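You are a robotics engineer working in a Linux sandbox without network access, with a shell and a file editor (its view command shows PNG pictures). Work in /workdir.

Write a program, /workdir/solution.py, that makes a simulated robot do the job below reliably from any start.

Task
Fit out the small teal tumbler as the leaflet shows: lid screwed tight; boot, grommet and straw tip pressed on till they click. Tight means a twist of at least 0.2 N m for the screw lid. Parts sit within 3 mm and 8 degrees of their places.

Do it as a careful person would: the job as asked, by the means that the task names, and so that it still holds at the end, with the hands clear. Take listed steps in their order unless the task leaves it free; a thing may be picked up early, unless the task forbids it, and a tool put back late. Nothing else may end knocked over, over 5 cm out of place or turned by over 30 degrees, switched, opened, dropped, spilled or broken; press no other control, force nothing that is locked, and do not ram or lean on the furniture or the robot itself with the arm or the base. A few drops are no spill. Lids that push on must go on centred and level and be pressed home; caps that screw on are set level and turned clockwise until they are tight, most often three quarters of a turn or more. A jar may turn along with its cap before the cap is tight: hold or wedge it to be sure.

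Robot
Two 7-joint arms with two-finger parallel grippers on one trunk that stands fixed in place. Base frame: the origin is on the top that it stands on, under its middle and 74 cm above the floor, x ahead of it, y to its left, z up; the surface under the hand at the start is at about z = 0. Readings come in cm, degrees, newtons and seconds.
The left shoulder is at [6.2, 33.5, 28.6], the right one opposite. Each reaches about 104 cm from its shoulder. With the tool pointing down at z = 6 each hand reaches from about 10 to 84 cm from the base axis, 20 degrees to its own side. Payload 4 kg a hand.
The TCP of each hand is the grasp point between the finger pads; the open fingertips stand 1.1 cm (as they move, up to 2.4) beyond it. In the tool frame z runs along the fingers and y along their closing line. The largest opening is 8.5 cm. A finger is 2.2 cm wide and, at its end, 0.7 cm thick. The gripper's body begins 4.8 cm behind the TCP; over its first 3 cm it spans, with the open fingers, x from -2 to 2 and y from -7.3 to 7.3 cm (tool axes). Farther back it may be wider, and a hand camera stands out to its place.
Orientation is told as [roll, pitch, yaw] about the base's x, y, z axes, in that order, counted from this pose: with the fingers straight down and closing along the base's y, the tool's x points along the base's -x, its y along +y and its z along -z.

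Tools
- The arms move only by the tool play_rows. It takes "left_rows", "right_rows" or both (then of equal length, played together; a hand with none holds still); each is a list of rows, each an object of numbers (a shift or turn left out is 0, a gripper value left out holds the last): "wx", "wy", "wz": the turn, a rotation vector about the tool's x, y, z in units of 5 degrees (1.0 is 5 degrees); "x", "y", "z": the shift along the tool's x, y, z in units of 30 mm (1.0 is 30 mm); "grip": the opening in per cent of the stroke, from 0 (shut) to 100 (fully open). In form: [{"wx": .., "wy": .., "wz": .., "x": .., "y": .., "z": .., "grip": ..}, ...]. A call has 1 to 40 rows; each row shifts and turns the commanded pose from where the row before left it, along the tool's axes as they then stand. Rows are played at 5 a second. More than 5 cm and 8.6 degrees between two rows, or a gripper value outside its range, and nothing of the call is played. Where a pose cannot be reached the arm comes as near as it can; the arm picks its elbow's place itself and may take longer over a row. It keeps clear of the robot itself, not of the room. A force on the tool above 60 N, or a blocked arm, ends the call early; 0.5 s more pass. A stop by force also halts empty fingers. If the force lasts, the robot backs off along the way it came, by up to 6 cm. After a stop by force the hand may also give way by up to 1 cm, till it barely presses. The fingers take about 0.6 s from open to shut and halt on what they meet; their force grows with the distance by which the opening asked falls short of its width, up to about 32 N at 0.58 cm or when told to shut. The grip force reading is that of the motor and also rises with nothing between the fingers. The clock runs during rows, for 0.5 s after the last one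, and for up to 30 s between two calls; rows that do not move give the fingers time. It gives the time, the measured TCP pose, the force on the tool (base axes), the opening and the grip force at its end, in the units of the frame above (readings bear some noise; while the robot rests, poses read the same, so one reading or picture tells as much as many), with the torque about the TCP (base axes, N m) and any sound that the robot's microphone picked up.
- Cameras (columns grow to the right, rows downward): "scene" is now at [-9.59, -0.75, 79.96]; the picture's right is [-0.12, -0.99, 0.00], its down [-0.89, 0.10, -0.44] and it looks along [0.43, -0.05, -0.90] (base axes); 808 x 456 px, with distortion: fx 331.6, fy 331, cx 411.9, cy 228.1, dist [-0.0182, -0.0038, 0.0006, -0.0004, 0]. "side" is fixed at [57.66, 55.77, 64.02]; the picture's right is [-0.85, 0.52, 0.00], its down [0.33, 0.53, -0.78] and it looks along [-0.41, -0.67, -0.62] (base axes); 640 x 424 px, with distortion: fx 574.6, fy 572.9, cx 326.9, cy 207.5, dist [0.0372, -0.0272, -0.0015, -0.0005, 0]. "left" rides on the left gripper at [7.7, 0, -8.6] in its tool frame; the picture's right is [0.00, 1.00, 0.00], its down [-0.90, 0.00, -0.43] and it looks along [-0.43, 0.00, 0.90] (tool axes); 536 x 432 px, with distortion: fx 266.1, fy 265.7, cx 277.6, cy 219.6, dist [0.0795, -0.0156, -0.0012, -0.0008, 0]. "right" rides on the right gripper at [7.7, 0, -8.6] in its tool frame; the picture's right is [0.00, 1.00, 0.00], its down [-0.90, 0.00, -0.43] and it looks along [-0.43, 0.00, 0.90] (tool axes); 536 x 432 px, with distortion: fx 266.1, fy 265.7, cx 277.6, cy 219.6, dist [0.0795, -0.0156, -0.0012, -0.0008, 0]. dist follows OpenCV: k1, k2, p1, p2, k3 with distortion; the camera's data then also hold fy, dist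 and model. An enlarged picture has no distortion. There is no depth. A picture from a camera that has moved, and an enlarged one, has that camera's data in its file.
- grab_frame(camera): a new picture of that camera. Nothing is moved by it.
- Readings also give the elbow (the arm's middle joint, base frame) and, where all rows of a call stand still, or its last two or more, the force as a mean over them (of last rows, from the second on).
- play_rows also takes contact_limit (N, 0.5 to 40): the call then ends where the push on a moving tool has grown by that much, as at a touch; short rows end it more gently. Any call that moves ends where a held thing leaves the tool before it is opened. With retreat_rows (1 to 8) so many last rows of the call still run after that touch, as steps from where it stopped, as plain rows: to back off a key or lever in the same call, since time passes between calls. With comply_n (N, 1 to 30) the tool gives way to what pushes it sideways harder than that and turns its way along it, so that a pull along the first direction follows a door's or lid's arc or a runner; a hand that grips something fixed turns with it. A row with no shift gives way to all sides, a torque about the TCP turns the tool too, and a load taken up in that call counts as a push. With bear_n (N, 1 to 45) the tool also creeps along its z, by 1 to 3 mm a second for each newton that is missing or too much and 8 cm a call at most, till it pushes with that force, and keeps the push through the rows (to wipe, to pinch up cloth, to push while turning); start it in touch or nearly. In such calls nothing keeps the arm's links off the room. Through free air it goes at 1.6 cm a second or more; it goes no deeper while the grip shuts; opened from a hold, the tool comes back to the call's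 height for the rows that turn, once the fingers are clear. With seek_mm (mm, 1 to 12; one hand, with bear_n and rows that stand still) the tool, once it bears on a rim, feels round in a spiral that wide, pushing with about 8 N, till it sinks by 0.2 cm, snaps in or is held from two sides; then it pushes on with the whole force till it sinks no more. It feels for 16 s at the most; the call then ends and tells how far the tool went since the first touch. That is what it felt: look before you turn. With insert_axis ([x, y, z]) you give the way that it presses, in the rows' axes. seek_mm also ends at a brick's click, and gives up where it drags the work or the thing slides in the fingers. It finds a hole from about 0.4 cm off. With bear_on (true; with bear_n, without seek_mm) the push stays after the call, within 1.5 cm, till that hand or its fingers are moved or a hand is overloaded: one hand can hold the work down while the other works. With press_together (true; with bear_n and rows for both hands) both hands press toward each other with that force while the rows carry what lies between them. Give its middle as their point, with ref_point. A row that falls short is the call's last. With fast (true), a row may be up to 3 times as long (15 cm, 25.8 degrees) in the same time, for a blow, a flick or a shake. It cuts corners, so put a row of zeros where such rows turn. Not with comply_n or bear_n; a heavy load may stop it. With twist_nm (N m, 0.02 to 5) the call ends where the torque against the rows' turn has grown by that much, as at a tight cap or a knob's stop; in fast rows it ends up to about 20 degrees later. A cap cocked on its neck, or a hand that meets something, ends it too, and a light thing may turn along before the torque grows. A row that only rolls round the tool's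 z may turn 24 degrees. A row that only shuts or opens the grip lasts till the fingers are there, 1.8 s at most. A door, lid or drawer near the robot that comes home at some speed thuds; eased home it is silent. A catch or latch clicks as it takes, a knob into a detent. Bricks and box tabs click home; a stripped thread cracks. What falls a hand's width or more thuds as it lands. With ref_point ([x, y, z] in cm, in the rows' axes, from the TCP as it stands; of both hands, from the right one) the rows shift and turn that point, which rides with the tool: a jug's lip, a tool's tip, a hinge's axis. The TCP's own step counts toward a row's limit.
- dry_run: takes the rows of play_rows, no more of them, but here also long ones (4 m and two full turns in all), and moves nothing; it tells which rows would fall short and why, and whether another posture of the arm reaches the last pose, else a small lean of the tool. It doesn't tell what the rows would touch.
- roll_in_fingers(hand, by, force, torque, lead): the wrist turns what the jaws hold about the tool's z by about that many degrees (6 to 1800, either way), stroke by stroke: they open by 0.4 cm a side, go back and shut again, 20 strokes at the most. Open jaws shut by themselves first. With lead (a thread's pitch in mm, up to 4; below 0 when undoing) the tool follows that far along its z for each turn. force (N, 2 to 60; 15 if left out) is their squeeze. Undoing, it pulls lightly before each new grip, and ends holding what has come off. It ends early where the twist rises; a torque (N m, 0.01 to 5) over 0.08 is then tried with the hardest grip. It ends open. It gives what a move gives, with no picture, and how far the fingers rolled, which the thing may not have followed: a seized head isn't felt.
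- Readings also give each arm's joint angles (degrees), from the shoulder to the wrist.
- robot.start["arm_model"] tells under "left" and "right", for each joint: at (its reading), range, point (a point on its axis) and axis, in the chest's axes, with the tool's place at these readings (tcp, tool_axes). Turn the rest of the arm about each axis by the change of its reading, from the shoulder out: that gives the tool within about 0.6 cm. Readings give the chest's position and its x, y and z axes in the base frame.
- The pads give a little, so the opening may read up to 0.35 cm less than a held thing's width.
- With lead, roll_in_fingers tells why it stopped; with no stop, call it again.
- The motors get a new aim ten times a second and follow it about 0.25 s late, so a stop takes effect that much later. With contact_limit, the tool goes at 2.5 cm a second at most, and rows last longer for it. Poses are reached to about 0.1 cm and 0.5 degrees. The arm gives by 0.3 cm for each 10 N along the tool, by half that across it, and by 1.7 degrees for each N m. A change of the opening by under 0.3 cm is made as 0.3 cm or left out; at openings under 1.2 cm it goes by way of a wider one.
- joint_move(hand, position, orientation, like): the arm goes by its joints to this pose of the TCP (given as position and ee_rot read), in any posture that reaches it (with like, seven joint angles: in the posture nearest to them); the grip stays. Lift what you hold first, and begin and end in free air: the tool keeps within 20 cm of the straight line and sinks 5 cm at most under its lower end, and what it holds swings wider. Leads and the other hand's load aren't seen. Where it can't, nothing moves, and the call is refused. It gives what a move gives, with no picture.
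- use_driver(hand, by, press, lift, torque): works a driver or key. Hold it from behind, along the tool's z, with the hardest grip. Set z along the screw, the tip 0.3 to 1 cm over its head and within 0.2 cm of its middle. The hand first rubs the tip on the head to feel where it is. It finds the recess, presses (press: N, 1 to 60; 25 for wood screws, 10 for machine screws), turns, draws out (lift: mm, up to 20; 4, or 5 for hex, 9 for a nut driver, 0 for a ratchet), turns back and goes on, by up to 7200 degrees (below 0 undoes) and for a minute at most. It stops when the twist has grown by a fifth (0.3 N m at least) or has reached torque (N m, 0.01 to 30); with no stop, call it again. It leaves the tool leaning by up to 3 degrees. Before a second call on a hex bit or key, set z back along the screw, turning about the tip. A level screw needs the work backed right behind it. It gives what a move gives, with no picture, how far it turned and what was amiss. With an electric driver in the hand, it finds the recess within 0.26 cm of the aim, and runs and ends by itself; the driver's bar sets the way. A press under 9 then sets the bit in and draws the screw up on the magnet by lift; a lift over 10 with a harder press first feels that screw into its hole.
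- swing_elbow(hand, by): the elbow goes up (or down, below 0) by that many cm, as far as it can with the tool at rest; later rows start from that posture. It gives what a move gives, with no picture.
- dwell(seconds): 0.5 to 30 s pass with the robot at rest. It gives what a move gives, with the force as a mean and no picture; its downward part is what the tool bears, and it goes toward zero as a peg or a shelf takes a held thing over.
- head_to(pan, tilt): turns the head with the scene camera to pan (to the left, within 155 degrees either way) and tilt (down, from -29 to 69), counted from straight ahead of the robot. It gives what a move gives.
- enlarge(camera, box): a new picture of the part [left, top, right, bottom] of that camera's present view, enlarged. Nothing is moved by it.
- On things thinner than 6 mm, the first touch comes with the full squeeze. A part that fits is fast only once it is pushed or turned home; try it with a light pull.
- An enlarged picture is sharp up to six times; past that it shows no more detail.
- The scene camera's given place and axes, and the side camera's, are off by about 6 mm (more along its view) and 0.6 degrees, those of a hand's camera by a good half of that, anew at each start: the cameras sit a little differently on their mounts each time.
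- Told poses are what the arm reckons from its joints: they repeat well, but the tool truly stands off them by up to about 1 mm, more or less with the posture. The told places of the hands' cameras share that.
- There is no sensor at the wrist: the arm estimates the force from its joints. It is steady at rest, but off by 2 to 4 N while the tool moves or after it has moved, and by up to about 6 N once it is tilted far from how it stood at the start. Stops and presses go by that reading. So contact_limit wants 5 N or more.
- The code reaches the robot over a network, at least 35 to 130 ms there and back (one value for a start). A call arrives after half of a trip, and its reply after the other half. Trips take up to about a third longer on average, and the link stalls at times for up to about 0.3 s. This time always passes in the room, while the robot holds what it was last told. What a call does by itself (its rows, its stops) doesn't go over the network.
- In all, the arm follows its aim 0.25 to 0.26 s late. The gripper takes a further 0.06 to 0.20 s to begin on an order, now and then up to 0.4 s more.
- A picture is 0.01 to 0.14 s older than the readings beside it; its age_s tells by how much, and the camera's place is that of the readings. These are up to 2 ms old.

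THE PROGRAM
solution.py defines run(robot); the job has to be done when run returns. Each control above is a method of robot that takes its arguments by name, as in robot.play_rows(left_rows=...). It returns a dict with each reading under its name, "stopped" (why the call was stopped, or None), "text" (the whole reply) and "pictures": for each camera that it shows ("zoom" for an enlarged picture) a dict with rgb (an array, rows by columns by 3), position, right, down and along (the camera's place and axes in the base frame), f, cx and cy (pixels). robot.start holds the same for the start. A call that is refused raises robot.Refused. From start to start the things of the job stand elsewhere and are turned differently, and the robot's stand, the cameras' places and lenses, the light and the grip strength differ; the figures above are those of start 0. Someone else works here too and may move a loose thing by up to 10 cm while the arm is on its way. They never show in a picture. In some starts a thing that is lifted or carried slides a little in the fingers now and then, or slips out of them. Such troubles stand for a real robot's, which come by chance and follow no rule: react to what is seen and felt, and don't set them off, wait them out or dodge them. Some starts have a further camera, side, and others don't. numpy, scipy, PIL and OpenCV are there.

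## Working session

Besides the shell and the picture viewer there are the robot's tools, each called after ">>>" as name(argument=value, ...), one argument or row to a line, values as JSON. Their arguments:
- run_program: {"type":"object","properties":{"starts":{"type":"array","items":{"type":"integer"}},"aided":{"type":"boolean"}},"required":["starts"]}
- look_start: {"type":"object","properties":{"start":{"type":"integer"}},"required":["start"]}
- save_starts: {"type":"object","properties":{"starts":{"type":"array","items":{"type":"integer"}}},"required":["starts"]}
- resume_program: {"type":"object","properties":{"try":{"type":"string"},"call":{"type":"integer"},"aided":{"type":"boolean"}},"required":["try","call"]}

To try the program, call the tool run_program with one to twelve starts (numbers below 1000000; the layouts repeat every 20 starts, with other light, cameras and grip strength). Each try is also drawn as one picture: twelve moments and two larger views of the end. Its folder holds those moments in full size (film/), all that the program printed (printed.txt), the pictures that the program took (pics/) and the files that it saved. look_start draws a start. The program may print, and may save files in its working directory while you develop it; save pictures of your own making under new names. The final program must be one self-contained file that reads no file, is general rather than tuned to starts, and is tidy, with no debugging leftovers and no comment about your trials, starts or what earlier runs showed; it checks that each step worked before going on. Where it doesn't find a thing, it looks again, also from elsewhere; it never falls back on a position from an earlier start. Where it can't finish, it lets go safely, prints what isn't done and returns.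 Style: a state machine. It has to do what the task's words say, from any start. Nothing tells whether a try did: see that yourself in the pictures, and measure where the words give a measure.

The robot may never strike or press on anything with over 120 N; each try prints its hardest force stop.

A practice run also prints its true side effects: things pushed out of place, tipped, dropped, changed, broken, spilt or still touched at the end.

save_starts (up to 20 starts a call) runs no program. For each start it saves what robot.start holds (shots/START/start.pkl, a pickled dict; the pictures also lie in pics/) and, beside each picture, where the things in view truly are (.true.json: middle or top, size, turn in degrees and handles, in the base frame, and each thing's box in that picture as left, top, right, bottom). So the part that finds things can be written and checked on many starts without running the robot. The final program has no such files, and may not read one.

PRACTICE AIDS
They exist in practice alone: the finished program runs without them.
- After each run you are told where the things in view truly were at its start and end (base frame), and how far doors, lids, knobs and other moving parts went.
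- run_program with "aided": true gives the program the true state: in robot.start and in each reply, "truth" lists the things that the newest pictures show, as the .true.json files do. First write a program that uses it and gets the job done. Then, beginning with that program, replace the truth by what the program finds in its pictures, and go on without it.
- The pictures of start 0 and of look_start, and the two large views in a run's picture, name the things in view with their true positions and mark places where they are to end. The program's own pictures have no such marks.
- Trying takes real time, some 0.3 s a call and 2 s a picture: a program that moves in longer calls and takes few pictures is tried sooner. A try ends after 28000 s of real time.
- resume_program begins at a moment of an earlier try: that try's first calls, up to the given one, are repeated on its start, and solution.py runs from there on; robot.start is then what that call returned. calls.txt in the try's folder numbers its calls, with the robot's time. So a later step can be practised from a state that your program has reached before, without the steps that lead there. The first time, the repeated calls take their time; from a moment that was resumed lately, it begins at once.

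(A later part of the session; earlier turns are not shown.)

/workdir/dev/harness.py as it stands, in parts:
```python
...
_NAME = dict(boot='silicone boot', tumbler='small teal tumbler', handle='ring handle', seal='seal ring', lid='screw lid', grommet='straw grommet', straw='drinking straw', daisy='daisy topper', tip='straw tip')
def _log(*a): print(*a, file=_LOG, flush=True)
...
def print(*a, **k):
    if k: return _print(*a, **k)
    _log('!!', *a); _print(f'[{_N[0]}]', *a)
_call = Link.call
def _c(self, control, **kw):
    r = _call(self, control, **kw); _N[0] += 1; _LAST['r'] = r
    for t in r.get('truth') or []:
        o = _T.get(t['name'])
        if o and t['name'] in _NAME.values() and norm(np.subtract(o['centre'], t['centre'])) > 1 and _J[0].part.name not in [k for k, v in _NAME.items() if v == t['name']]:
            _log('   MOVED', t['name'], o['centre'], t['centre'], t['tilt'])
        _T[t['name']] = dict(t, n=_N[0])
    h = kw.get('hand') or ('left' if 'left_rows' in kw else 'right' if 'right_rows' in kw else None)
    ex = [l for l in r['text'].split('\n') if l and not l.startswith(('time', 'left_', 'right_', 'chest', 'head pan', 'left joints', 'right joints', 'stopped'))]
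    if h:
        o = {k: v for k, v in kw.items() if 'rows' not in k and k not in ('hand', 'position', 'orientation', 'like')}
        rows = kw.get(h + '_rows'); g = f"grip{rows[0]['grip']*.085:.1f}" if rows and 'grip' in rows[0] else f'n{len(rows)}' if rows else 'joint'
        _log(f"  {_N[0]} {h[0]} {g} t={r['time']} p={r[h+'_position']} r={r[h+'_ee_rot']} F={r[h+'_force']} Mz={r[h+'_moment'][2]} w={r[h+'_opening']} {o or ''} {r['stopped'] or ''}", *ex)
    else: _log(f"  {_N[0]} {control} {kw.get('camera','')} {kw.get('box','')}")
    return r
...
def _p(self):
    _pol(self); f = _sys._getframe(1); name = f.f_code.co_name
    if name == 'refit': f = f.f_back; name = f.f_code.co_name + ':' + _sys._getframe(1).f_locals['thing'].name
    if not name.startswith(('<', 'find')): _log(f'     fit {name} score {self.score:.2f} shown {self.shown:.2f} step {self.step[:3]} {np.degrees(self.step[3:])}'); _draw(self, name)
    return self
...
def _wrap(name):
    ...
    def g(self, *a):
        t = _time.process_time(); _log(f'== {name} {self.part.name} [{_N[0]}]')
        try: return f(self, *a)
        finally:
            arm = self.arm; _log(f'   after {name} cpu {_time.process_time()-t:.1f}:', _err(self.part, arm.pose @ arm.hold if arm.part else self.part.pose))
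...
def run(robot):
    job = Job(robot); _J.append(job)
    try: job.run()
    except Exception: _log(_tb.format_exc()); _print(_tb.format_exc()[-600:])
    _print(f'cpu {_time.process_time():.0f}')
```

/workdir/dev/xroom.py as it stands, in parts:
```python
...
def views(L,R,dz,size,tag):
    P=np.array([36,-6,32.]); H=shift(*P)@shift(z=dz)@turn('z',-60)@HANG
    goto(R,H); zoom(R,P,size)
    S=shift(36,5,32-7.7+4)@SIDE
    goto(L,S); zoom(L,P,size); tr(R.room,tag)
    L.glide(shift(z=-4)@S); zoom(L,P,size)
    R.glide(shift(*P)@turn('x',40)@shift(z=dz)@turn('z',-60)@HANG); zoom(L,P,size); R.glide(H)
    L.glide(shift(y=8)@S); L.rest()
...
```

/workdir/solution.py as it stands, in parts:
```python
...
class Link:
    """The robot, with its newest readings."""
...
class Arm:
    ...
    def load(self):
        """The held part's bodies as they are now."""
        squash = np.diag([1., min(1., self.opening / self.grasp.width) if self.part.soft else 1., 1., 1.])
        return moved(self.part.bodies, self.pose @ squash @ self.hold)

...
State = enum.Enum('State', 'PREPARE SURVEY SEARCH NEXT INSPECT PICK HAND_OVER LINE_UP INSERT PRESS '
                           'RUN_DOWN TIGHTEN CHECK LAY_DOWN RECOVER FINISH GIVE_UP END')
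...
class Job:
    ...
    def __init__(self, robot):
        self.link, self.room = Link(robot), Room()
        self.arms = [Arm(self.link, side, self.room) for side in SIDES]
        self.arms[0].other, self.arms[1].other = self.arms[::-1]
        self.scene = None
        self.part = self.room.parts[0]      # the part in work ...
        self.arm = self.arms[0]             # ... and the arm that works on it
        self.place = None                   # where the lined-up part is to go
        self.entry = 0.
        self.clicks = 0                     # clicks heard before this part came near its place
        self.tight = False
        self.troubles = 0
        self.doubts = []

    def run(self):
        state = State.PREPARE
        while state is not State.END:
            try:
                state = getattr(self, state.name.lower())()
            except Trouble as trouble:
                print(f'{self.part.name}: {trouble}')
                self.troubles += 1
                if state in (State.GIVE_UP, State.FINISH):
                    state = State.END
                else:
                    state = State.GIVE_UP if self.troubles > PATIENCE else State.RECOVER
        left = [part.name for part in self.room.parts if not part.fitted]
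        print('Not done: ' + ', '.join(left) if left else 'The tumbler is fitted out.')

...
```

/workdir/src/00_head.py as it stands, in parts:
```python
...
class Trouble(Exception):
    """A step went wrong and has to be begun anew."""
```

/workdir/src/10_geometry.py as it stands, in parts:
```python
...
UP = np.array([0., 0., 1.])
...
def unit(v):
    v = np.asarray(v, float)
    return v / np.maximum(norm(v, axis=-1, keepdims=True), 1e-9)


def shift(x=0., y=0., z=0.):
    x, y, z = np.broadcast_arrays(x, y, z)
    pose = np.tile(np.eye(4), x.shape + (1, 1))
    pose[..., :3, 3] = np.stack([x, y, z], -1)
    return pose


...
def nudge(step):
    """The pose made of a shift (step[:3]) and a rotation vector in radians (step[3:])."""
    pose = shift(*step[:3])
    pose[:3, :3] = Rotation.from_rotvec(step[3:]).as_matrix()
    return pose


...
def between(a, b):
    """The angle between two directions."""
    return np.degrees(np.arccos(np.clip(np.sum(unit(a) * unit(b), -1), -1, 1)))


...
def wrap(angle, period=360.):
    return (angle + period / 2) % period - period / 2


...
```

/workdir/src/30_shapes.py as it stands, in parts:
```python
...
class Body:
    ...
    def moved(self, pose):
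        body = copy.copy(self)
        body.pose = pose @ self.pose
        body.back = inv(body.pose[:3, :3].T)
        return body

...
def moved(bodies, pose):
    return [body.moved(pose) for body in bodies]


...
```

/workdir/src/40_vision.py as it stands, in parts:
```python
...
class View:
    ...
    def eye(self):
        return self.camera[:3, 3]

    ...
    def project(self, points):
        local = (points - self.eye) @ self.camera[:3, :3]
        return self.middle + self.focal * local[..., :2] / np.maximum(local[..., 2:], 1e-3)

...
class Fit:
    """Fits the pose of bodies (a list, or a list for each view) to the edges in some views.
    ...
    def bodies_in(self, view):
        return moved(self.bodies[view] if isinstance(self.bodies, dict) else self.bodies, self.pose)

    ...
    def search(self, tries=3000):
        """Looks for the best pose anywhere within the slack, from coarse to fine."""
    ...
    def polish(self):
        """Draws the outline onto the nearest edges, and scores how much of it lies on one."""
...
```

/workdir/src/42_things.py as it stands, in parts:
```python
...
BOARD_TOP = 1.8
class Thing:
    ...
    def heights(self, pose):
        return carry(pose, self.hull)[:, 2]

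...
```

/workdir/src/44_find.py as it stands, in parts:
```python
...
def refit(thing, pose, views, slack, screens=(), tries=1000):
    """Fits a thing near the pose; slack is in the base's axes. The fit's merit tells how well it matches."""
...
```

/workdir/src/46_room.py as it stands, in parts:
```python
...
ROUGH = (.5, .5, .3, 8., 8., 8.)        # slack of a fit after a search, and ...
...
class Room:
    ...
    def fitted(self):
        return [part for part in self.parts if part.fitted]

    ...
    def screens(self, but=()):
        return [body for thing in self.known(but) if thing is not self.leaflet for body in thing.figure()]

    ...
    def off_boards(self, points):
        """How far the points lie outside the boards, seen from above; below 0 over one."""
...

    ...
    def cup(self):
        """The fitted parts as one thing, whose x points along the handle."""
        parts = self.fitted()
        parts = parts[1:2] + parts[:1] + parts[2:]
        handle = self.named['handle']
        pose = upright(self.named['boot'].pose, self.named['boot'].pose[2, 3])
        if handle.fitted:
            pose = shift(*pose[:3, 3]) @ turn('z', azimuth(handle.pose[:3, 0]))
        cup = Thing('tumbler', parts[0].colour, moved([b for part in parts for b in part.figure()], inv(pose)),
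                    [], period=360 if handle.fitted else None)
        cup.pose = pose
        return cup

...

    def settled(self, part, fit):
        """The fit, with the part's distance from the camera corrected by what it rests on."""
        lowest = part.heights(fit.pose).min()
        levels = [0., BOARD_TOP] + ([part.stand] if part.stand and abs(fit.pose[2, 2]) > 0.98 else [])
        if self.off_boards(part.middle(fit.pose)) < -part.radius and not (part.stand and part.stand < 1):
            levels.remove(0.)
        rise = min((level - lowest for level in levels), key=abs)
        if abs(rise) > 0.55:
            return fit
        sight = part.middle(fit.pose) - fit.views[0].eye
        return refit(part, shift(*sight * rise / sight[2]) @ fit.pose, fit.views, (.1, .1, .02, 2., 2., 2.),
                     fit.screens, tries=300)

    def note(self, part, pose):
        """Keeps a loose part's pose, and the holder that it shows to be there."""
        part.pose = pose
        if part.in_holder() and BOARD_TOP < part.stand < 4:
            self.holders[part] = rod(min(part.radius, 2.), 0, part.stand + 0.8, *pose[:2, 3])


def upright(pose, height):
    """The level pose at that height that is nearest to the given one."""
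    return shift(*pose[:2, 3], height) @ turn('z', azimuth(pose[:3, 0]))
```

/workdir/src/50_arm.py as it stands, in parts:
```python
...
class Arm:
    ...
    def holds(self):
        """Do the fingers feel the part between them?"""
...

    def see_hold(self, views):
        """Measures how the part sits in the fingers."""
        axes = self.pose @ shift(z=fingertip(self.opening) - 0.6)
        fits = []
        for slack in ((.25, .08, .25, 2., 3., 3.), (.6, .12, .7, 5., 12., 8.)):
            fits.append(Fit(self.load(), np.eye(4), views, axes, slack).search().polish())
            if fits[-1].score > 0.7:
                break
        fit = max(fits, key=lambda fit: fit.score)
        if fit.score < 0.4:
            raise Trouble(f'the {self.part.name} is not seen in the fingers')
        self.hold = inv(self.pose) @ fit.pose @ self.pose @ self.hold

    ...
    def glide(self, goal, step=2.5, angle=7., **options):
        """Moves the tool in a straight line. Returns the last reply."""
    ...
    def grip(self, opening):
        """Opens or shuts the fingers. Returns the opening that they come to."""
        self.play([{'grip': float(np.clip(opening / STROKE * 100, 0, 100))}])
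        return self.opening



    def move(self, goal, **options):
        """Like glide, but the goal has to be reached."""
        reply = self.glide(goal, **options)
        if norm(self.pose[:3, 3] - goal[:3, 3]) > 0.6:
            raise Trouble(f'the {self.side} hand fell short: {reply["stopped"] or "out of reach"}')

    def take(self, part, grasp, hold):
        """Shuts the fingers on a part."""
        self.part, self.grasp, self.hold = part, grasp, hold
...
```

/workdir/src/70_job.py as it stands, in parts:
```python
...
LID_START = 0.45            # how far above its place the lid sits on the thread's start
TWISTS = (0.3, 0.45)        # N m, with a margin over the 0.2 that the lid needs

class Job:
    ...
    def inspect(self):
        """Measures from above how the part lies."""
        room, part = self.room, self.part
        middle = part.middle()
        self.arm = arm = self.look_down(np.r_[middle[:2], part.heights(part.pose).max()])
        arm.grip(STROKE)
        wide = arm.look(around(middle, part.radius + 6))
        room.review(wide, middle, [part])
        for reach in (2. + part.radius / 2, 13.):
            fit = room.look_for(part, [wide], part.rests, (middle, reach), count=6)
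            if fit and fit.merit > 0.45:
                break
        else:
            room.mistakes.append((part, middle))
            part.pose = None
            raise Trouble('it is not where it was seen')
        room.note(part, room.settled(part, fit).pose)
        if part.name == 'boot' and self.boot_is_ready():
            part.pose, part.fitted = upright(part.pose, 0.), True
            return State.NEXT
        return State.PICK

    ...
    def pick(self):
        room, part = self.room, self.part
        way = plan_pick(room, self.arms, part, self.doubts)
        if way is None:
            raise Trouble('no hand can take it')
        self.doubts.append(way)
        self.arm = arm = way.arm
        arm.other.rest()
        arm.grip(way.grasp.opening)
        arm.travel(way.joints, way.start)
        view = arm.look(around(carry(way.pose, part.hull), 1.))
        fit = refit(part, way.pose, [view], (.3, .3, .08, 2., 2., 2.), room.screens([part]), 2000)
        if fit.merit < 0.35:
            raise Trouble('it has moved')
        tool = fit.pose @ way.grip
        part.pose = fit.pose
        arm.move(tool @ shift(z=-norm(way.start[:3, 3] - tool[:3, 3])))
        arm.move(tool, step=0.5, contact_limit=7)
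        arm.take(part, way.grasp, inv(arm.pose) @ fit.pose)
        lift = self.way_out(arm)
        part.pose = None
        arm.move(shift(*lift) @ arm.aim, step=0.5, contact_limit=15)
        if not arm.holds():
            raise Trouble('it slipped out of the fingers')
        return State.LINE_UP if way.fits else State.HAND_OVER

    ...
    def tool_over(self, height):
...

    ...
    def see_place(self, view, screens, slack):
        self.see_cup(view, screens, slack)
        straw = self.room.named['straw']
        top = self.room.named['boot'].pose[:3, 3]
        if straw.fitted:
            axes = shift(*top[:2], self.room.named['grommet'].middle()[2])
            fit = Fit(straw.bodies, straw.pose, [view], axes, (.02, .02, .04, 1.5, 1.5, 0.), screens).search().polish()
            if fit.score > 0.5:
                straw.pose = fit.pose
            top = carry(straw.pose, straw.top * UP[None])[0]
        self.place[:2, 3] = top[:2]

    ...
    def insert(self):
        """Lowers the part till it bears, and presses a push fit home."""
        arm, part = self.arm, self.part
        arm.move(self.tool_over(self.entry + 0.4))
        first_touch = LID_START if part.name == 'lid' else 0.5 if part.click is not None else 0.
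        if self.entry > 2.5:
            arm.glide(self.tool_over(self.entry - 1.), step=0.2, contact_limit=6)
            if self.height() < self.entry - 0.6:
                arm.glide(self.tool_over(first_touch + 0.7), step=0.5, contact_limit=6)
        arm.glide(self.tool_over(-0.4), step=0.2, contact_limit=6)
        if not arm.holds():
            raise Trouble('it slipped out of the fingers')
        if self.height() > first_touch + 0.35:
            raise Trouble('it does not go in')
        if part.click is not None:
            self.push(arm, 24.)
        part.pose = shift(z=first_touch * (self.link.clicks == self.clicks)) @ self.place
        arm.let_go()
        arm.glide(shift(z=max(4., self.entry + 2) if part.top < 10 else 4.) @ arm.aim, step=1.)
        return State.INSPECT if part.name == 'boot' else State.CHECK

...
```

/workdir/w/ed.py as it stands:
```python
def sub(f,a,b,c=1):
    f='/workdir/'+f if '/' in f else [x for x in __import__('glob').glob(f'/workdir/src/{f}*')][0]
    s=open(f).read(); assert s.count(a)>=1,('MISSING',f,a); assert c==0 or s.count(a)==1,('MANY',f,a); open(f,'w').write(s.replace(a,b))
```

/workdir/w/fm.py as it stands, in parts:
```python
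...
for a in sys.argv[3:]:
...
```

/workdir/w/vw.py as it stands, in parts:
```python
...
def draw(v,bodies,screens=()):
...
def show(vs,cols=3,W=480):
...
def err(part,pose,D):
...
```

```bash
cd /workdir; head -5 runs/019_start0/calls.txt | cut -c1-150; sed -n '295,297p' runs/019_start0/calls.txt | cut -c1-150; cat > w/e.py <<'E'
from ed import sub
sub('70',"""        self.scene = None
""","""        self.state = State.PREPARE
        self.scene = None
""")
sub('70',"""        state = State.PREPARE
        while state is not State.END:
            try:
                state = getattr(self, state.name.lower())()
""","""        while self.state is not State.END:
            try:
                self.state = getattr(self, self.state.name.lower())()
""")
sub('70',"""                if state in (State.GIVE_UP, State.FINISH):
                    state = State.END
                else:
                    state = State.GIVE_UP""","""                if self.state in (State.GIVE_UP, State.FINISH):
                    self.state = State.END
                else:
                    self.state = State.GIVE_UP""")
h='dev/harness.py'
sub(h,"""w={r[h+'_opening']} {o or ''}""","""w={r[h+'_opening']} {_tr()} {o or ''}""")
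sub(h,"_call = Link.call\n","""def _tr():
    names = dict.fromkeys([_NAME[_J[0].part.name], 'small teal tumbler'])
    return ' '.join(f"T{_T[n]['centre']}/{_T[n]['tilt']}" for n in names if n in _T and _T[n]['n'] == _N[0])
_RESUME = None; _STOP = None
def _table(job): return [job, job.link, job.room, *job.arms, *job.room.fixtures, *job.room.parts]
def _snap(job, name):
    objs = _table(job); ids = {id(o): k for k, o in enumerate(objs)}
    ids.update({id(g): ('g', i, k) for i, p in enumerate(job.room.parts) for k, g in enumerate(p.grasps)})
    class P(_pk.Pickler):
        def persistent_id(self, o):
            if isinstance(o, type) and globals().get(o.__name__) is o and o is not SimpleNamespace: return ('c', o.__name__)
            if isinstance(o, State): return ('s', o.name)
            return ids.get(id(o))
    def dyn(o):
        if isinstance(o, Thing): return {k: v for k, v in vars(o).items() if k in ('pose', 'fitted', 'home')}
        if o is job.link: return dict(clicks=o.clicks, readings={k: v for k, v in o.readings.items() if k != 'pictures'})
        return {k: v for k, v in vars(o).items() if not (o is job.room and k in ('parts', 'named', 'boards', 'post', 'leaflet', 'fixtures'))}
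    with open(f'state_{_N[0]:04d}_{name}.pkl', 'wb') as f: P(f).dump((_N[0], [dyn(o) for o in objs]))
def _restore(job, blob):
    import io; objs = _table(job)
    class U(_pk.Unpickler):
        def persistent_load(self, k):
            if isinstance(k, int): return objs[k]
            return globals()[k[1]] if k[0] == 'c' else State[k[1]] if k[0] == 's' else job.room.parts[k[1]].grasps[min(k[2], len(job.room.parts[k[1]].grasps) - 1)]
    _N[0], ds = U(io.BytesIO(blob)).load()
    for o, d in zip(objs, ds): vars(o).update(d)
_call = Link.call
""")
sub(h,"t = _time.process_time(); _log(f'== {name} {self.part.name} [{_N[0]}]')","""if _STOP and eval(_STOP): return State.END
        t = _time.process_time(); _log(f'== {name} {self.part.name} [{_N[0]}]')
        if not a: _snap(self, name)""")
sub(h,"    try: job.run()\n","""    if _RESUME: _restore(job, _z.decompress(__import__('base64').b64decode(_RESUME)))
    try: job.run()
""")
sub(h,"if not name.startswith(('<', 'find')):","if not name.startswith(('<', 'find', 'see_handle')):")
E
(cd w; python3 e.py)
cat > build.sh <<'E'
#!/bin/bash
# build.sh [dev [RUN:CALL|- [stop expression] [extra file]]]
cd /workdir; cat src/*.py > solution.py
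if [ "$1" = dev ]; then
  cat dev/harness.py >> solution.py
  if [ -n "$2" ] && [ "$2" != - ]; then
    f=$(ls -t runs/${2%:*}*/state_$(printf %04d ${2#*:})_*.pkl | head -1); echo $f
    python3 -c "import zlib,base64,sys; print('\n_RESUME =',base64.b64encode(zlib.compress(open('$f','rb').read())))" >> solution.py
  fi
  [ -n "$3" ] && printf '\n_STOP = """%s"""\n' "$3" >> solution.py
  [ -n "$4" ] && cat "$4" >> solution.py
fi
python3 -m py_compile solution.py && wc -l solution.py
E
```

```text
1 1.2 s head_to
2 1.3 s grab_frame
3 4.2 s joint_move
4 7.0 s joint_move
5 9.8 s joint_move
295 475.4 s play_rows
296 477.6 s play_rows
297 483.4 s play_rows
```

```bash
cd /workdir; cat > w/e.py <<'E'
from ed import sub
s=open('/workdir/src/46_room.py').read()
a=s.index("    def settled(self"); b=s.index("    def note(self")
s=s[:a]+'''    def settled(self, part, fit):
        """The fitted pose, corrected by what the part rests on."""
        middle = part.middle(fit.pose)
        pose = levelled(fit.pose, middle)
        levels = [BOARD_TOP] + [0.] * int(self.off_boards(middle) > -min(part.radius, 1.))
        if part.stand and abs(pose[2, 2]) > 0.999:
            levels.append(part.stand)
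        rise = min((level - part.heights(pose).min() for level in levels), key=abs)
        if abs(rise) > 0.6:
            return fit.pose
        sight = middle - fit.views[0].eye
        return refit(part, shift(*sight * rise / sight[2]) @ pose, fit.views, at_rest(pose, .1),
                     fit.screens, tries=300).pose

'''+s[b:]
s=s.replace('''def upright(pose, height):''','''def levelled(pose, pivot):
    """The pose, set exactly on end or on its side if it nearly is."""
    error = wrap(between(pose[:3, 2], UP), 90.)
    correction = np.radians(error) * unit(np.cross(pose[:3, 2], UP)) * (abs(error) < 4)
    return nudge(np.r_[pivot, correction]) @ shift(*-pivot) @ pose


def at_rest(pose, play):
    """The slack of a fit whose thing rests at the pose's height."""
    tilt = 0.03 if abs(wrap(between(pose[:3, 2], UP), 90.)) < 0.5 else 2.
    return play, play, 0.01, tilt, tilt, 2.


def upright(pose, height):''')
s=s.replace("""        parts = self.fitted()
        parts = parts[1:2]""","""        parts = self.fitted()[:6]
        parts = parts[1:2]""").replace('"""The fitted parts as one thing, whose x points along the handle."""','"""The fitted parts up to the grommet as one thing, whose x points along the handle."""')
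open('/workdir/src/46_room.py','w').write(s)
sub('70',"room.note(part, room.settled(part, fit).pose)","room.note(part, room.settled(part, fit))")
sub('70',"(.3, .3, .08, 2., 2., 2.), room.screens([part]), 2000)","at_rest(way.pose, .3), room.screens([part]), 2000)")
sub('50',"""        fits = []
        for slack in ((.25, .08, .25, 2., 3., 3.), (.6, .12, .7, 5., 12., 8.)):
            fits.append(Fit(self.load(), np.eye(4), views, axes, slack).search().polish())
            if fits[-1].score > 0.7:
                break
        fit = max(fits, key=lambda fit: fit.score)
""","""        steady, slid = (Fit(self.load(), np.eye(4), views, axes, slack).search().polish()
                        for slack in ((.15, .08, .01, 1., 1., 2.), (.6, .12, .7, 5., 12., 8.)))
        fit = slid if slid.score > steady.score + 0.08 else steady
""")
sub('70',"""            fit = Fit(straw.bodies, straw.pose, [view], axes, (.02, .02, .04, 1.5, 1.5, 0.), screens).search().polish()
""","""            fit = Fit(straw.bodies, straw.pose, [view], axes, (.03, .03, .01, 3., 3., 0.),
                      screens + self.room.screens([straw])).search().polish()
""")
sub('70',"""        arm.move(self.tool_over(self.entry + 0.4))
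        first_touch = LID_START if part.name == 'lid' else 0.5 if part.click is not None else 0.
        if self.entry > 2.5:
            arm.glide(self.tool_over(self.entry - 1.), step=0.2, contact_limit=6)
            if self.height() < self.entry - 0.6:
                arm.glide(self.tool_over(first_touch + 0.7), step=0.5, contact_limit=6)
        arm.glide(self.tool_over(-0.4), step=0.2, contact_limit=6)
        if not arm.holds():
            raise Trouble('it slipped out of the fingers')
        if self.height() > first_touch + 0.35:
            raise Trouble('it does not go in')
""","""        first_touch = LID_START if part.name == 'lid' else 0.5 if part.click is not None else 0.
        for offset in PECKS:
            aside = shift(*arm.aim[:2, :2] @ offset)
            arm.move(aside @ self.tool_over(self.entry + 0.4))
            for height, step in ((self.entry - 1., 0.2), (first_touch + 0.7, 0.5), (-0.5, 0.2)):
                if 0.5 < height < self.height() or height < 0:
                    if arm.feel(aside @ self.tool_over(height), step):
                        break
            if not arm.holds():
                raise Trouble('it slipped out of the fingers')
            if self.height() < first_touch + 0.35:
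                break
        else:
            raise Trouble('it does not go in')
""")
sub('70',"TWISTS =","PECKS = [(0, 0), (.14, 0), (-.14, 0), (0, .14), (0, -.14)]      # tried in turn where a part catches\nTWISTS =")
sub('50',"""        return self.opening



    def move(""","""        return self.opening

    def feel(self, goal, step, limit=6.):
        \"\"\"Moves toward the goal till something holds the tool up twice over. Tells whether it did.\"\"\"
        while True:
            before = self.pose[:3, 3]
            if not self.glide(goal, step=step, contact_limit=limit)['stopped']:
                return False
            if norm(self.pose[:3, 3] - before) < 0.12:
                return True

    def move(""")
E
(cd w; python3 e.py); ./build.sh dev
```

```text
2139 solution.py
```

>>> run_program(
  starts=[0,1],
  aided=true,
)

```text
start 0: the program ran to its end; ended at 744 s after 473 calls; force stops 0; side effects: none; picture: runs/020_start0/film.png
truly, at the start (base frame, cm): silicone boot middle [21.5, -1.5, 1.3], turned -82.0 degrees; ring handle middle [23.3, 15.6, 5.9], turned -69.0 degrees; seal ring middle [20.3, 25.0, 2.9], turned -69.0 degrees; drinking straw middle [32.9, -24.4, 9.1], turned -108.0 degrees; daisy topper middle [23.8, -16.8, 3.2], turned -108.0 degrees; small teal tumbler middle [35.5, 17.6, 4.6], turned -57.0 degrees; screw lid middle [32.1, -15.8, 2.8], turned -73.0 degrees; straw grommet middle [25.4, -11.6, 2.0], turned -108.0 degrees; straw tip middle [22.1, -22.1, 3.9], turned -108.0 degrees; tumbler leaflet middle [54.3, -0.3, 13.3], turned -91.0 degrees; cup parts board middle [27.6, 21.1, 4.6], turned -69.0 degrees; lid parts board middle [29.5, -18.6, 1.7], turned -108.0 degrees
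truly, at the end (base frame, cm): silicone boot middle [21.4, -1.2, 1.3], turned -123.0 degrees; ring handle middle [20.1, -1.7, 8.4], turned -163.0 degrees; seal ring middle [21.5, -1.2, 12.9], turned -98.0 degrees; drinking straw middle [21.6, -1.2, 10.1], turned -111.0 degrees; daisy topper middle [21.3, -1.3, 15.3], turned -103.0 degrees; small teal tumbler middle [21.4, -1.2, 6.8], turned -177.0 degrees; screw lid middle [21.4, -1.2, 12.8], turned 155.0 degrees; straw grommet middle [21.4, -1.2, 14.0], turned -62.0 degrees; straw tip middle [21.1, -1.3, 19.4], turned -108.0 degrees; cup parts board middle [27.6, 21.1, 4.6], turned -69.0 degrees; lid parts board middle [29.5, -18.6, 1.7], turned -108.0 degrees
[296] straw: it does not go in
[325] straw: it does not go in
[354] straw: it does not go in
[384] straw: it does not go in
[473] The tumbler is fitted out.
cpu 76

start 1: the program ran to its end; ended at 243 s after 146 calls; force stops 0; side effects: kt seal is still touched; picture: runs/020_start1/film.png
truly, at the start (base frame, cm): silicone boot middle [25.3, 5.5, 1.3], turned -111.0 degrees; ring handle middle [24.3, 23.9, 5.9], turned -94.0 degrees; seal ring middle [25.5, 33.8, 2.9], turned -94.0 degrees; drinking straw middle [29.7, -18.2, 9.1], turned -106.0 degrees; daisy topper middle [20.4, -10.9, 3.2], turned -106.0 degrees; small teal tumbler middle [38.4, 32.6, 4.6], turned -98.0 degrees; screw lid middle [28.3, -9.7, 2.8], turned -141.0 degrees; straw grommet middle [21.9, -5.6, 2.0], turned -106.0 degrees; straw tip middle [18.9, -16.2, 3.9], turned -106.0 degrees; tumbler leaflet middle [54.2, 3.2, 13.3], turned -92.0 degrees; lid parts board middle [26.2, -12.5, 1.7], turned -106.0 degrees; cup parts board middle [30.5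, 27.1, 4.6], turned -94.0 degrees
truly, at the end (base frame, cm): silicone boot middle [25.3, 5.4, 1.3], turned -111.0 degrees; ring handle middle [26.4, 6.4, 8.4], turned 43.0 degrees; seal ring middle [25.5, 33.8, 6.9], turned -94.0 degrees; drinking straw middle [29.7, -18.2, 9.1], turned -106.0 degrees; daisy topper middle [20.4, -10.9, 3.2], turned -106.0 degrees; small teal tumbler middle [25.3, 5.4, 6.8], turned 59.0 degrees; screw lid middle [28.3, -9.7, 2.8], turned -141.0 degrees; straw grommet middle [21.9, -5.6, 2.0], turned -106.0 degrees; straw tip middle [18.9, -16.2, 3.9], turned -106.0 degrees; cup parts board middle [30.5, 27.1, 4.6], turned -94.0 degrees; tumbler leaflet middle [54.2, 3.2, 13.3], turned -92.0 degrees
[136] seal: the right arm finds no free way
[137] seal: the right arm finds no free way
[138] seal: the right arm finds no free way
[139] seal: the right arm finds no free way
[140] seal: the right arm finds no free way
[141] seal: the right arm finds no free way
[142] seal: the right arm finds no free way
[143] seal: the right arm finds no free way
[144] seal: the right arm finds no free way
[145] seal: the right arm finds no free way
[146] seal: the right arm finds no free way
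[146] Not done: seal, lid, grommet, straw, daisy, tip
cpu 50
```

```bash
cd /workdir; sed -i 's|l=re.sub(r.\\\[ +.,.\[.,l);|l=re.sub(r"stopped in row (\\d+).*",r"STOP\\1",l).replace("{'"'"'contact_limit'"'"':","{c"); l=re.sub(r" age \\d+\| Mz=\\S+","",l); &|' w/lg.sh; w/lg.sh 020_start0 268 300 v | cut -c1-170; echo; w/lg.sh 020_start1 124 137 vj | cut -c1-170; python3 w/fm.py 3 480 020_start0:282,284,$(ls runs/020_start0/fit_0[23]* | sed 's/.*_0//;s/.jpg//' | awk '$1>266&&$1<280' | head -1)
```

```text
  268 enlarge right [92,0,462,297]
     look_for 0.87 straw at [32.65 -24.39 9.06] err [-0.25 0.01 -0.04] tilt 1.3/0
     fit settled:straw score 0.88 shown 0.89 step [0.11 0.01 0.] [-0.01 0. -0.]
   after inspect cpu 1.1: straw at [32.75 -24.39 9.1] err [-0.15 0.01 0.] tilt 0.0/0
== pick straw [268]
  269 r grip2.6 t=442.2 p=[32.71,-24.53,25.46] r=[0.1,0.0,-0.1] F=[0.1,0.4,-0.3] w=2.65 T[32.9,-24.4,9.1]/0 T[21.5,-1.4,6.8]/0
  271 enlarge right [189,138,367,282]
     fit pick:straw score 0.94 shown 0.90 step [0.07 0.04 0.] [-0.04 0. 0.]
  272 r n2 t=444.6 p=[32.8,-24.32,21.88] r=[0.1,0.0,-0.1] F=[0.2,0.1,-1.1] w=2.65 T[32.9,-24.4,9.1]/0 T[21.5,-1.4,6.8]/0
  273 r n9 t=447.0 p=[32.82,-24.33,18.05] r=[0.1,0.0,-0.1] F=[0.3,0.0,-0.7] w=2.65 T[32.9,-24.4,9.1]/0 T[21.5,-1.4,6.8]/0 {c 7}
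  274 r grip0.0 t=448.1 p=[32.82,-24.33,18.05] r=[0.1,0.0,-0.1] F=[0.3,0.0,-0.6] w=0.81 T[32.9,-24.4,9.1]/0 T[21.5,-1.4,6.8]/0
  275 r n10 t=450.7 p=[32.84,-24.33,21.97] r=[0.1,0.0,-0.1] F=[-0.7,0.3,-1.0] w=0.81 T[33.0,-24.4,13.1]/0 T[21.5,-1.4,6.8]/0 {c 15}
   after pick cpu 0.2: straw at [32.84 -24.35 13.02] err [-0.16 0.05 -0.08] tilt 0.0/0
== line_up straw [275]
  278 r n2 t=455.7 p=[21.43,-1.26,37.06] r=[-0.1,0.1,44.8] F=[0.0,-0.9,-0.7] w=0.81 T[21.5,-1.2,28.1]/0 T[21.5,-1.4,6.8]/0
  279 enlarge right [173,141,383,311]
     fit see_cup score 0.79 shown 0.45 step [-0.11 -0.18 -0.] [-0.03 0.1 0.38]
     held straw at [21.55 -0.95 28.11] err [0.05 0.25 0.01] tilt 1.2/0 | top grommet at [21.29 -1.43 13.96] err [-0.21 -0.03 -0.04] tilt 0.0/0
  280 r n3 t=457.2 p=[21.35,-1.74,33.74] r=[0.5,1.0,44.8] F=[0.4,0.4,0.1] w=0.81 T[21.3,-1.7,24.8]/1 T[21.5,-1.4,6.8]/0
  281 enlarge right [178,151,379,313]
     fit see_cup score 0.70 shown 0.46 step [0.01 0. -0.01] [-0.05 0.05 0.01]
     held straw at [21.35 -1.47 24.79] err [0.05 0.23 -0.01] tilt 0.5/1 | top grommet at [21.29 -1.42 13.96] err [-0.21 -0.02 -0.04] tilt 0.0/0
   after line_up cpu 0.5: straw at [21.35 -1.47 24.79] err [0.05 0.23 -0.01] tilt 0.5/1
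== insert straw [281]
  282 r n2 t=458.5 p=[21.34,-1.6,33.01] r=[0.1,1.3,44.8] F=[-0.2,0.3,-1.0] w=0.81 T[21.2,-1.7,24.1]/1 T[21.5,-1.4,6.8]/0
  283 r n8 t=460.1 p=[21.32,-1.58,32.53] r=[0.1,1.3,44.8] F=[0.3,0.6,-0.4] w=0.81 T[21.2,-1.6,23.6]/1 T[21.5,-1.4,6.8]/0 {c 6.0} STOP5
  284 r n6 t=461.3 p=[21.29,-1.59,32.53] r=[0.1,1.3,44.8] F=[0.6,0.7,-0.7] w=0.81 T[21.2,-1.7,23.6]/1 T[21.5,-1.4,6.8]/0 {c 6.0} STOP3
  285 r n2 t=462.3 p=[21.27,-1.74,32.97] r=[0.5,1.7,45.3] F=[0.1,-0.3,-2.1] w=0.81 T[21.1,-1.8,24.0]/2 T[21.5,-1.4,6.8]/0
  286 r n9 t=464.0 p=[21.26,-1.72,32.52] r=[0.5,1.7,45.3] F=[0.3,0.6,-0.8] w=0.81 T[21.1,-1.8,23.6]/2 T[21.5,-1.4,6.8]/0 {c 6.0} STOP5
  287 r n6 t=465.2 p=[21.23,-1.75,32.52] r=[0.5,1.6,45.4] F=[0.5,0.2,0.2] w=0.81 T[21.1,-1.8,23.6]/2 T[21.5,-1.4,6.8]/0 {c 6.0} STOP3
  288 r n2 t=466.1 p=[21.42,-1.58,32.96] r=[0.1,1.2,44.5] F=[1.4,-0.9,-1.4] w=0.81 T[21.4,-1.6,24.0]/1 T[21.5,-1.4,6.8]/0
  289 r n9 t=467.8 p=[21.39,-1.51,32.54] r=[0.1,1.3,44.5] F=[-0.2,-0.6,-1.4] w=0.81 T[21.3,-1.6,23.6]/1 T[21.5,-1.4,6.8]/0 {c 6.0} STOP6
  290 r n6 t=469.0 p=[21.36,-1.53,32.54] r=[0.1,1.2,44.5] F=[0.5,-0.2,-1.2] w=0.81 T[21.3,-1.6,23.6]/1 T[21.5,-1.4,6.8]/0 {c 6.0} STOP3
  291 r n2 t=470.0 p=[21.28,-1.54,32.98] r=[0.5,1.6,45.0] F=[0.9,-0.7,-1.2] w=0.81 T[21.1,-1.6,24.0]/2 T[21.5,-1.4,6.8]/0
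  292 r n9 t=471.7 p=[21.26,-1.51,32.53] r=[0.5,1.6,45.0] F=[0.0,-0.7,-0.7] w=0.81 T[21.1,-1.6,23.6]/2 T[21.5,-1.4,6.8]/0 {c 6.0} STOP5
  293 r n6 t=472.9 p=[21.23,-1.51,32.53] r=[0.5,1.6,45.0] F=[1.0,-0.7,-0.7] w=0.81 T[21.1,-1.6,23.6]/2 T[21.5,-1.4,6.8]/0 {c 6.0} STOP3
  294 r n2 t=473.8 p=[21.48,-1.79,32.96] r=[0.5,1.6,45.0] F=[0.2,0.3,-1.6] w=0.81 T[21.3,-1.9,24.0]/2 T[21.5,-1.4,6.8]/0
  295 r n8 t=475.4 p=[21.45,-1.76,32.54] r=[0.5,1.6,45.0] F=[0.3,0.2,0.6] w=0.81 T[21.3,-1.8,23.6]/2 T[21.5,-1.3,6.8]/0 {c 6.0} STOP5
  296 r n6 t=476.6 p=[21.4,-1.71,32.55] r=[0.1,1.2,45.0] F=[0.8,0.3,-1.0] w=0.81 T[21.3,-1.8,23.6]/2 T[21.5,-1.3,6.8]/0 {c 6.0} STOP3
   after insert cpu 0.0: straw at [21.42 -1.51 23.6] err [0.12 0.29 -0.] tilt 0.3/2
!! straw: it does not go in
== recover straw [296]
  297 l grip8.5 t=477.5 p=[36.0,42.97,38.03] r=[0.1,-0.1,180.0] F=[1.0,1.1,0.5] w=8.48 T[21.3,-1.9,23.6]/2 T[21.5,-1.4,6.8]/0
  298 r n4 t=478.9 p=[21.56,-1.72,36.53] r=[0.1,1.2,45.0] F=[0.1,-0.8,-1.7] w=0.81 T[21.4,-1.8,27.6]/2 T[21.5,-1.3,6.8]/0
== survey straw [298]

  124 r joint t=203.6 p=[25.26,5.41,18.05] r=[-0.2,0.0,-119.9] F=[0.2,0.7,-0.2] w=7.75 T[26.4,6.4,8.4]/0 T[25.3,5.4,6.8]/0
  125 enlarge right [187,132,380,288]
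     fit see_cup score 0.68 shown 0.88 step [0.09 0.13 0.08] [-0.29 0.2 -0.1]
     fit check:handle score 0.56 shown 0.54 step [-0. -0.01 -0.01] [0.16 -0.53 -0.7]
   after check cpu 0.4: handle at [24.31 4.55 8.51] err [-2.09 -1.85 0.11] tilt 0.0/0
== inspect seal [125]
  126 r joint t=206.3 p=[27.67,21.71,15.86] r=[-2.2,-0.3,-120.3] F=[1.8,-1.4,1.7] w=7.75 T[25.5,33.8,2.9]/0 T[25.3,5.4,6.8]/0
  127 r joint t=208.5 p=[25.26,33.55,10.15] r=[-0.2,-0.2,-119.9] F=[0.5,0.6,1.4] w=7.75 T[25.5,33.8,2.9]/0 T[25.3,5.4,6.8]/0
  128 r grip8.5 t=209.6 p=[25.22,33.58,10.2] r=[0.1,0.0,-120.0] F=[-0.4,1.5,1.9] w=8.51 T[25.5,33.8,2.9]/0 T[25.3,5.4,6.8]/0
  129 enlarge right [158,96,419,306]
     look_for 0.81 seal at [25.44 33.79 2.97] err [-0.06 -0.01 0.07] tilt 0.8/0
     fit settled:seal score 0.96 shown 1.00 step [0. 0. -0.] [0. -0. 0.]
   after inspect cpu 1.0: seal at [25.43 33.78 2.94] err [-0.07 -0.02 0.04] tilt 0.0/0
== pick seal [129]
  130 r grip2.5 t=211.8 p=[25.22,33.57,10.17] r=[0.1,0.0,-120.0] F=[-0.4,1.4,2.0] w=2.49 T[25.5,33.8,2.9]/0 T[25.3,5.4,6.8]/0
  131 r joint t=213.3 p=[26.87,32.35,7.22] r=[0.2,-0.2,-134.8] F=[1.2,-0.1,1.8] w=2.49 T[25.5,33.8,2.9]/0 T[25.3,5.4,6.8]/0
  132 enlarge right [149,170,327,314]
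     fit pick:seal score 0.93 shown 0.84 step [-0.02 -0.03 -0.01] [0. -0.01 -0.]
  133 r n2 t=214.4 p=[26.84,32.37,7.23] r=[0.2,-0.1,-134.7] F=[1.1,0.0,1.7] w=2.49 T[25.5,33.8,2.9]/0 T[25.3,5.4,6.8]/0
  134 r n5 t=216.0 p=[26.83,32.34,5.33] r=[0.2,-0.1,-134.7] F=[1.0,-0.3,1.9] w=2.49 T[25.5,33.8,2.9]/0 T[25.3,5.4,6.8]/0 {c 7}
  135 r grip0.0 t=217.1 p=[26.83,32.34,5.33] r=[0.2,-0.1,-135.3] F=[0.1,-0.3,2.2] w=1.08 T[25.4,33.8,3.0]/1 T[25.3,5.4,6.8]/0
  136 r n10 t=219.7 p=[26.87,32.34,9.29] r=[0.2,-0.1,-135.2] F=[1.5,0.7,-1.0] w=1.08 T[25.5,33.8,6.9]/1 T[25.3,5.4,6.8]/0 {c 15}
   after pick cpu 0.3: seal at [25.47 33.76 6.89] err [-0.03 -0.04 -0.01] tilt 0.0/1
== line_up seal [136]
   after line_up cpu 1.4: seal at [25.47 33.76 6.89] err [-0.03 -0.04 -0.01] tilt 0.0/1
!! seal: the right arm finds no free way
== recover seal [136]
  137 l grip8.5 t=222.0 p=[36.0,42.99,37.99] r=[-0.1,0.1,-179.9] F=[0.4,-0.9,-0.3] w=8.51 T[25.5,33.8,6.9]/1 T[25.3,5.4,6.8]/0
== survey seal [137]
!! seal: the right arm finds no free way
== recover seal [137][ WARN:0@0.011] global loadsave.cpp:275 findDecoder imread_('runs/020_start0/fit_0282.jpg'): can't open/read file: check file path/integrity
Traceback (most recent call last):
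  File "/workdir/w/fm.py", line 10, in <module>
    im=cv2.imread(f); im=cv2.resize(im,(W,int(im.shape[0]*W/im.shape[1])),interpolation=cv2.INTER_AREA)
                                              ^^^^^^^^
AttributeError: 'NoneType' object has no attribute 'shape'
```

```bash
cd /workdir; grep -n "see_hold" runs/020_start0/log.txt | head -3; sed -i "s/('<', 'find', 'see_handle')/('<list', 'find', 'see_handle')/" dev/harness.py; w/lg.sh 020_start1 95 125 | cut -c1-170; cat > w/a1.py <<'E'
from vw import *
vs=[]
for n in (279,281):
    v,room,D=load('020_start0',n); tool,op,hold=D['tools']['right']; st=room.named['straw']
    print(hold[:3,3],hold[:3,2])
    draw(v,moved(st.bodies,tool@hold))
    f=Fit(moved(st.bodies,tool@hold),np.eye(4),[v],tool@shift(z=1.8),(.15,.08,.01,1,1,2)).search().polish(); print(f.score,f.step); draw(v,f.bodies_in(v))
    c=v.project((tool@hold)[:3,3]).astype(int); vs.append(cv2.resize(v.im[max(c[1]-60,0):c[1]+60,c[0]-75:c[0]+75],None,fx=3,fy=3,interpolation=cv2.INTER_CUBIC))
import glob
vs+=[cv2.imread(f) for f in sorted(glob.glob('/workdir/runs/020_start1/fit_01[012]*'))[-4:]]
show(vs)
E
cd w; python3 a1.py
```

```text
  97 look right
     look_for 0.52 handle at [24.53 26.73 6.01] err [0.23 2.83 0.11] tilt 0.5/0
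   after inspect cpu 6.3: handle at [24.53 26.73 6.01] err [0.23 2.83 0.11] tilt 0.5/0
== pick handle [97]
  102 look right
     fit pick:handle score 0.61 shown 0.94 step [0.01 -0.18 0.] [-0. -0. -1.92]
  105 r grip0.0 t=174.0 p=[24.42,25.24,10.14] r=[0.2,0.4,115.6] F=[0.3,1.5,1.7] w=6.29 T[24.3,23.9,5.9]/0 T[25.3,5.4,6.8]/0
   after pick cpu 0.4: handle at [24.52 26.57 10.04] err [0.22 2.67 0.14] tilt 0.5/0
== line_up handle [106]
  114 look right
     fit see_cup score 0.53 shown 0.66 step [-0.12 0.05 0.06] [-0.22 -0.29 2.85]
     held handle at [24.27 4.46 15.] err [-2.03 -1.84 0.1] tilt 0.4/1 | top tumbler at [25.2 5.5 6.75] err [-0.1 0.1 -0.05] tilt 0.0/0
  116 look right
     fit see_cup score 0.51 shown 0.44 step [0.01 -0.12 0.04] [0.05 -0.53 0.11]
     held handle at [24.27 4.55 11.71] err [-1.93 -1.85 0.11] tilt 0.1/1 | top tumbler at [25.21 5.38 6.75] err [-0.09 -0.02 -0.05] tilt 0.0/0
   after line_up cpu 0.6: handle at [24.27 4.55 11.71] err [-1.93 -1.85 0.11] tilt 0.1/1
== insert handle [116]
  120 r n7 t=198.0 p=[25.3,5.47,12.63] r=[0.2,-0.9,-107.7] F=[0.3,0.6,1.3] w=6.29 T[26.4,6.3,8.4]/0 T[25.3,5.4,6.8]/0 {c 6.0} STOP7
  121 r n4 t=199.2 p=[25.3,5.5,12.63] r=[0.2,-0.9,-107.6] F=[0.1,0.6,0.9] w=6.29 T[26.4,6.4,8.4]/0 T[25.3,5.4,6.8]/0 {c 6.0} STOP3
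   after insert cpu 0.0: handle at [24.24 4.41 8.51] err [-2.16 -1.99 0.11] tilt 0.0/0
== check handle [123]
  125 look right
     fit see_cup score 0.68 shown 0.88 step [0.09 0.13 0.08] [-0.29 0.2 -0.1]
     fit check:handle score 0.56 shown 0.54 step [-0. -0.01 -0.01] [0.16 -0.53 -0.7]
   after check cpu 0.4: handle at [24.31 4.55 8.51] err [-2.09 -1.85 0.11] tilt 0.0/0
== inspect seal [125]
[-0.   -0.06 17.85] [-0.  0. -1.]
0.9109068046422459 [-0.16  0.21  0.    0.   -0.02 -0.  ]
[-0.51  0.1  17.84] [ 0.02  0.01 -1.  ]
0.8813375016990621 [ 0.   -0.04  0.   -0.   -0.    0.  ]
```

View /workdir/w/m.png

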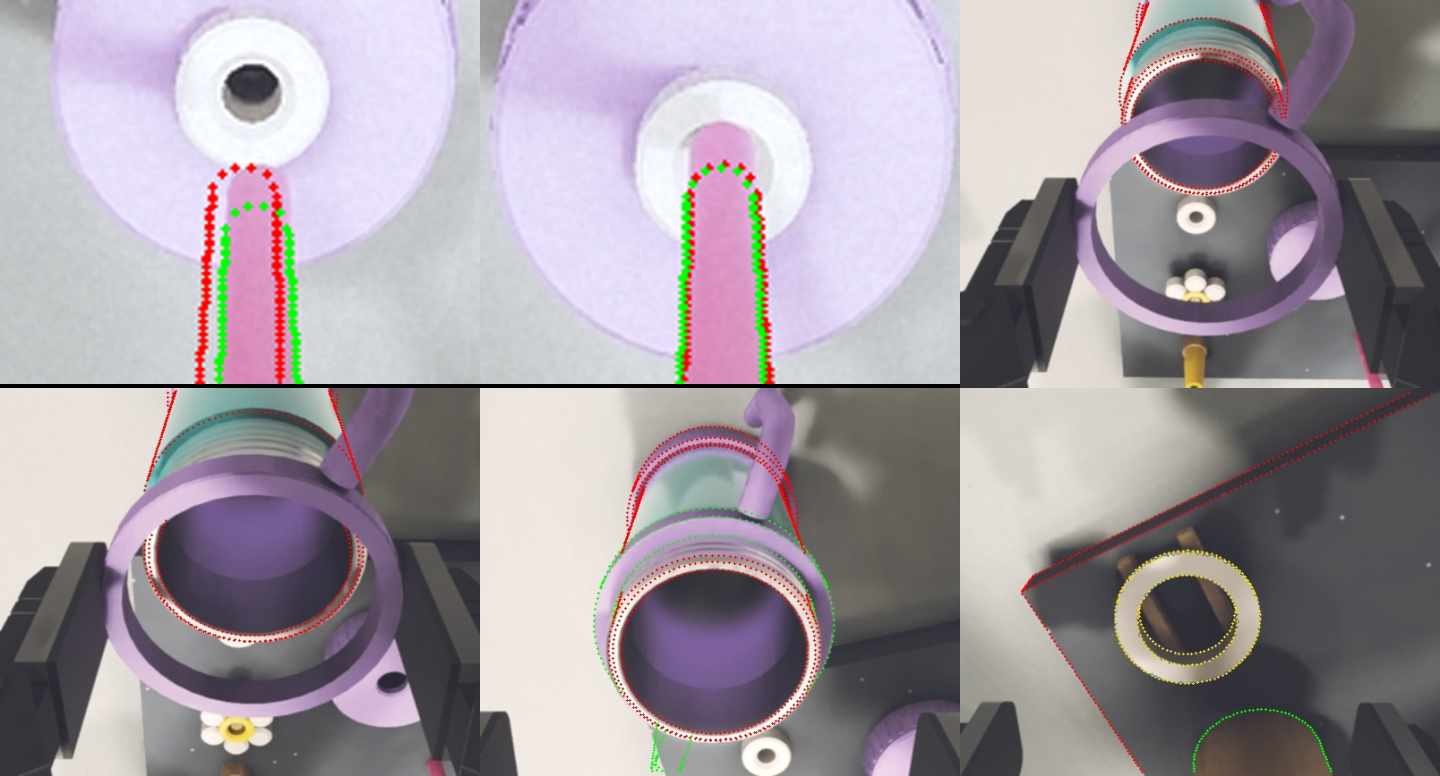

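```bash
cd /workdir; w/lg.sh 020_start1 26 28 | grep handle; python3 w/fm.py 3 420 020_start1:97,102 020_start0:$(grep -A12 "== inspect handle" runs/020_start0/log.txt | grep enlarge | head -1 | awk '{print $1}'); cat > w/a1.py <<'E'
from vw import *
v,room,D=load('020_start1',97); h=room.named['handle']
f=refit(h,h.pose,[v],ROUGH,room.screens([h])); print(f.merit,f.score,f.shown,f.support,err(h,f.pose,D))
E
cd w; python3 a1.py
```

```text
0.49855182891476046 0.534062237174096 0.8338557993730408 116 handle err [-0.34  0.22  0.19] tilt 7/0
```

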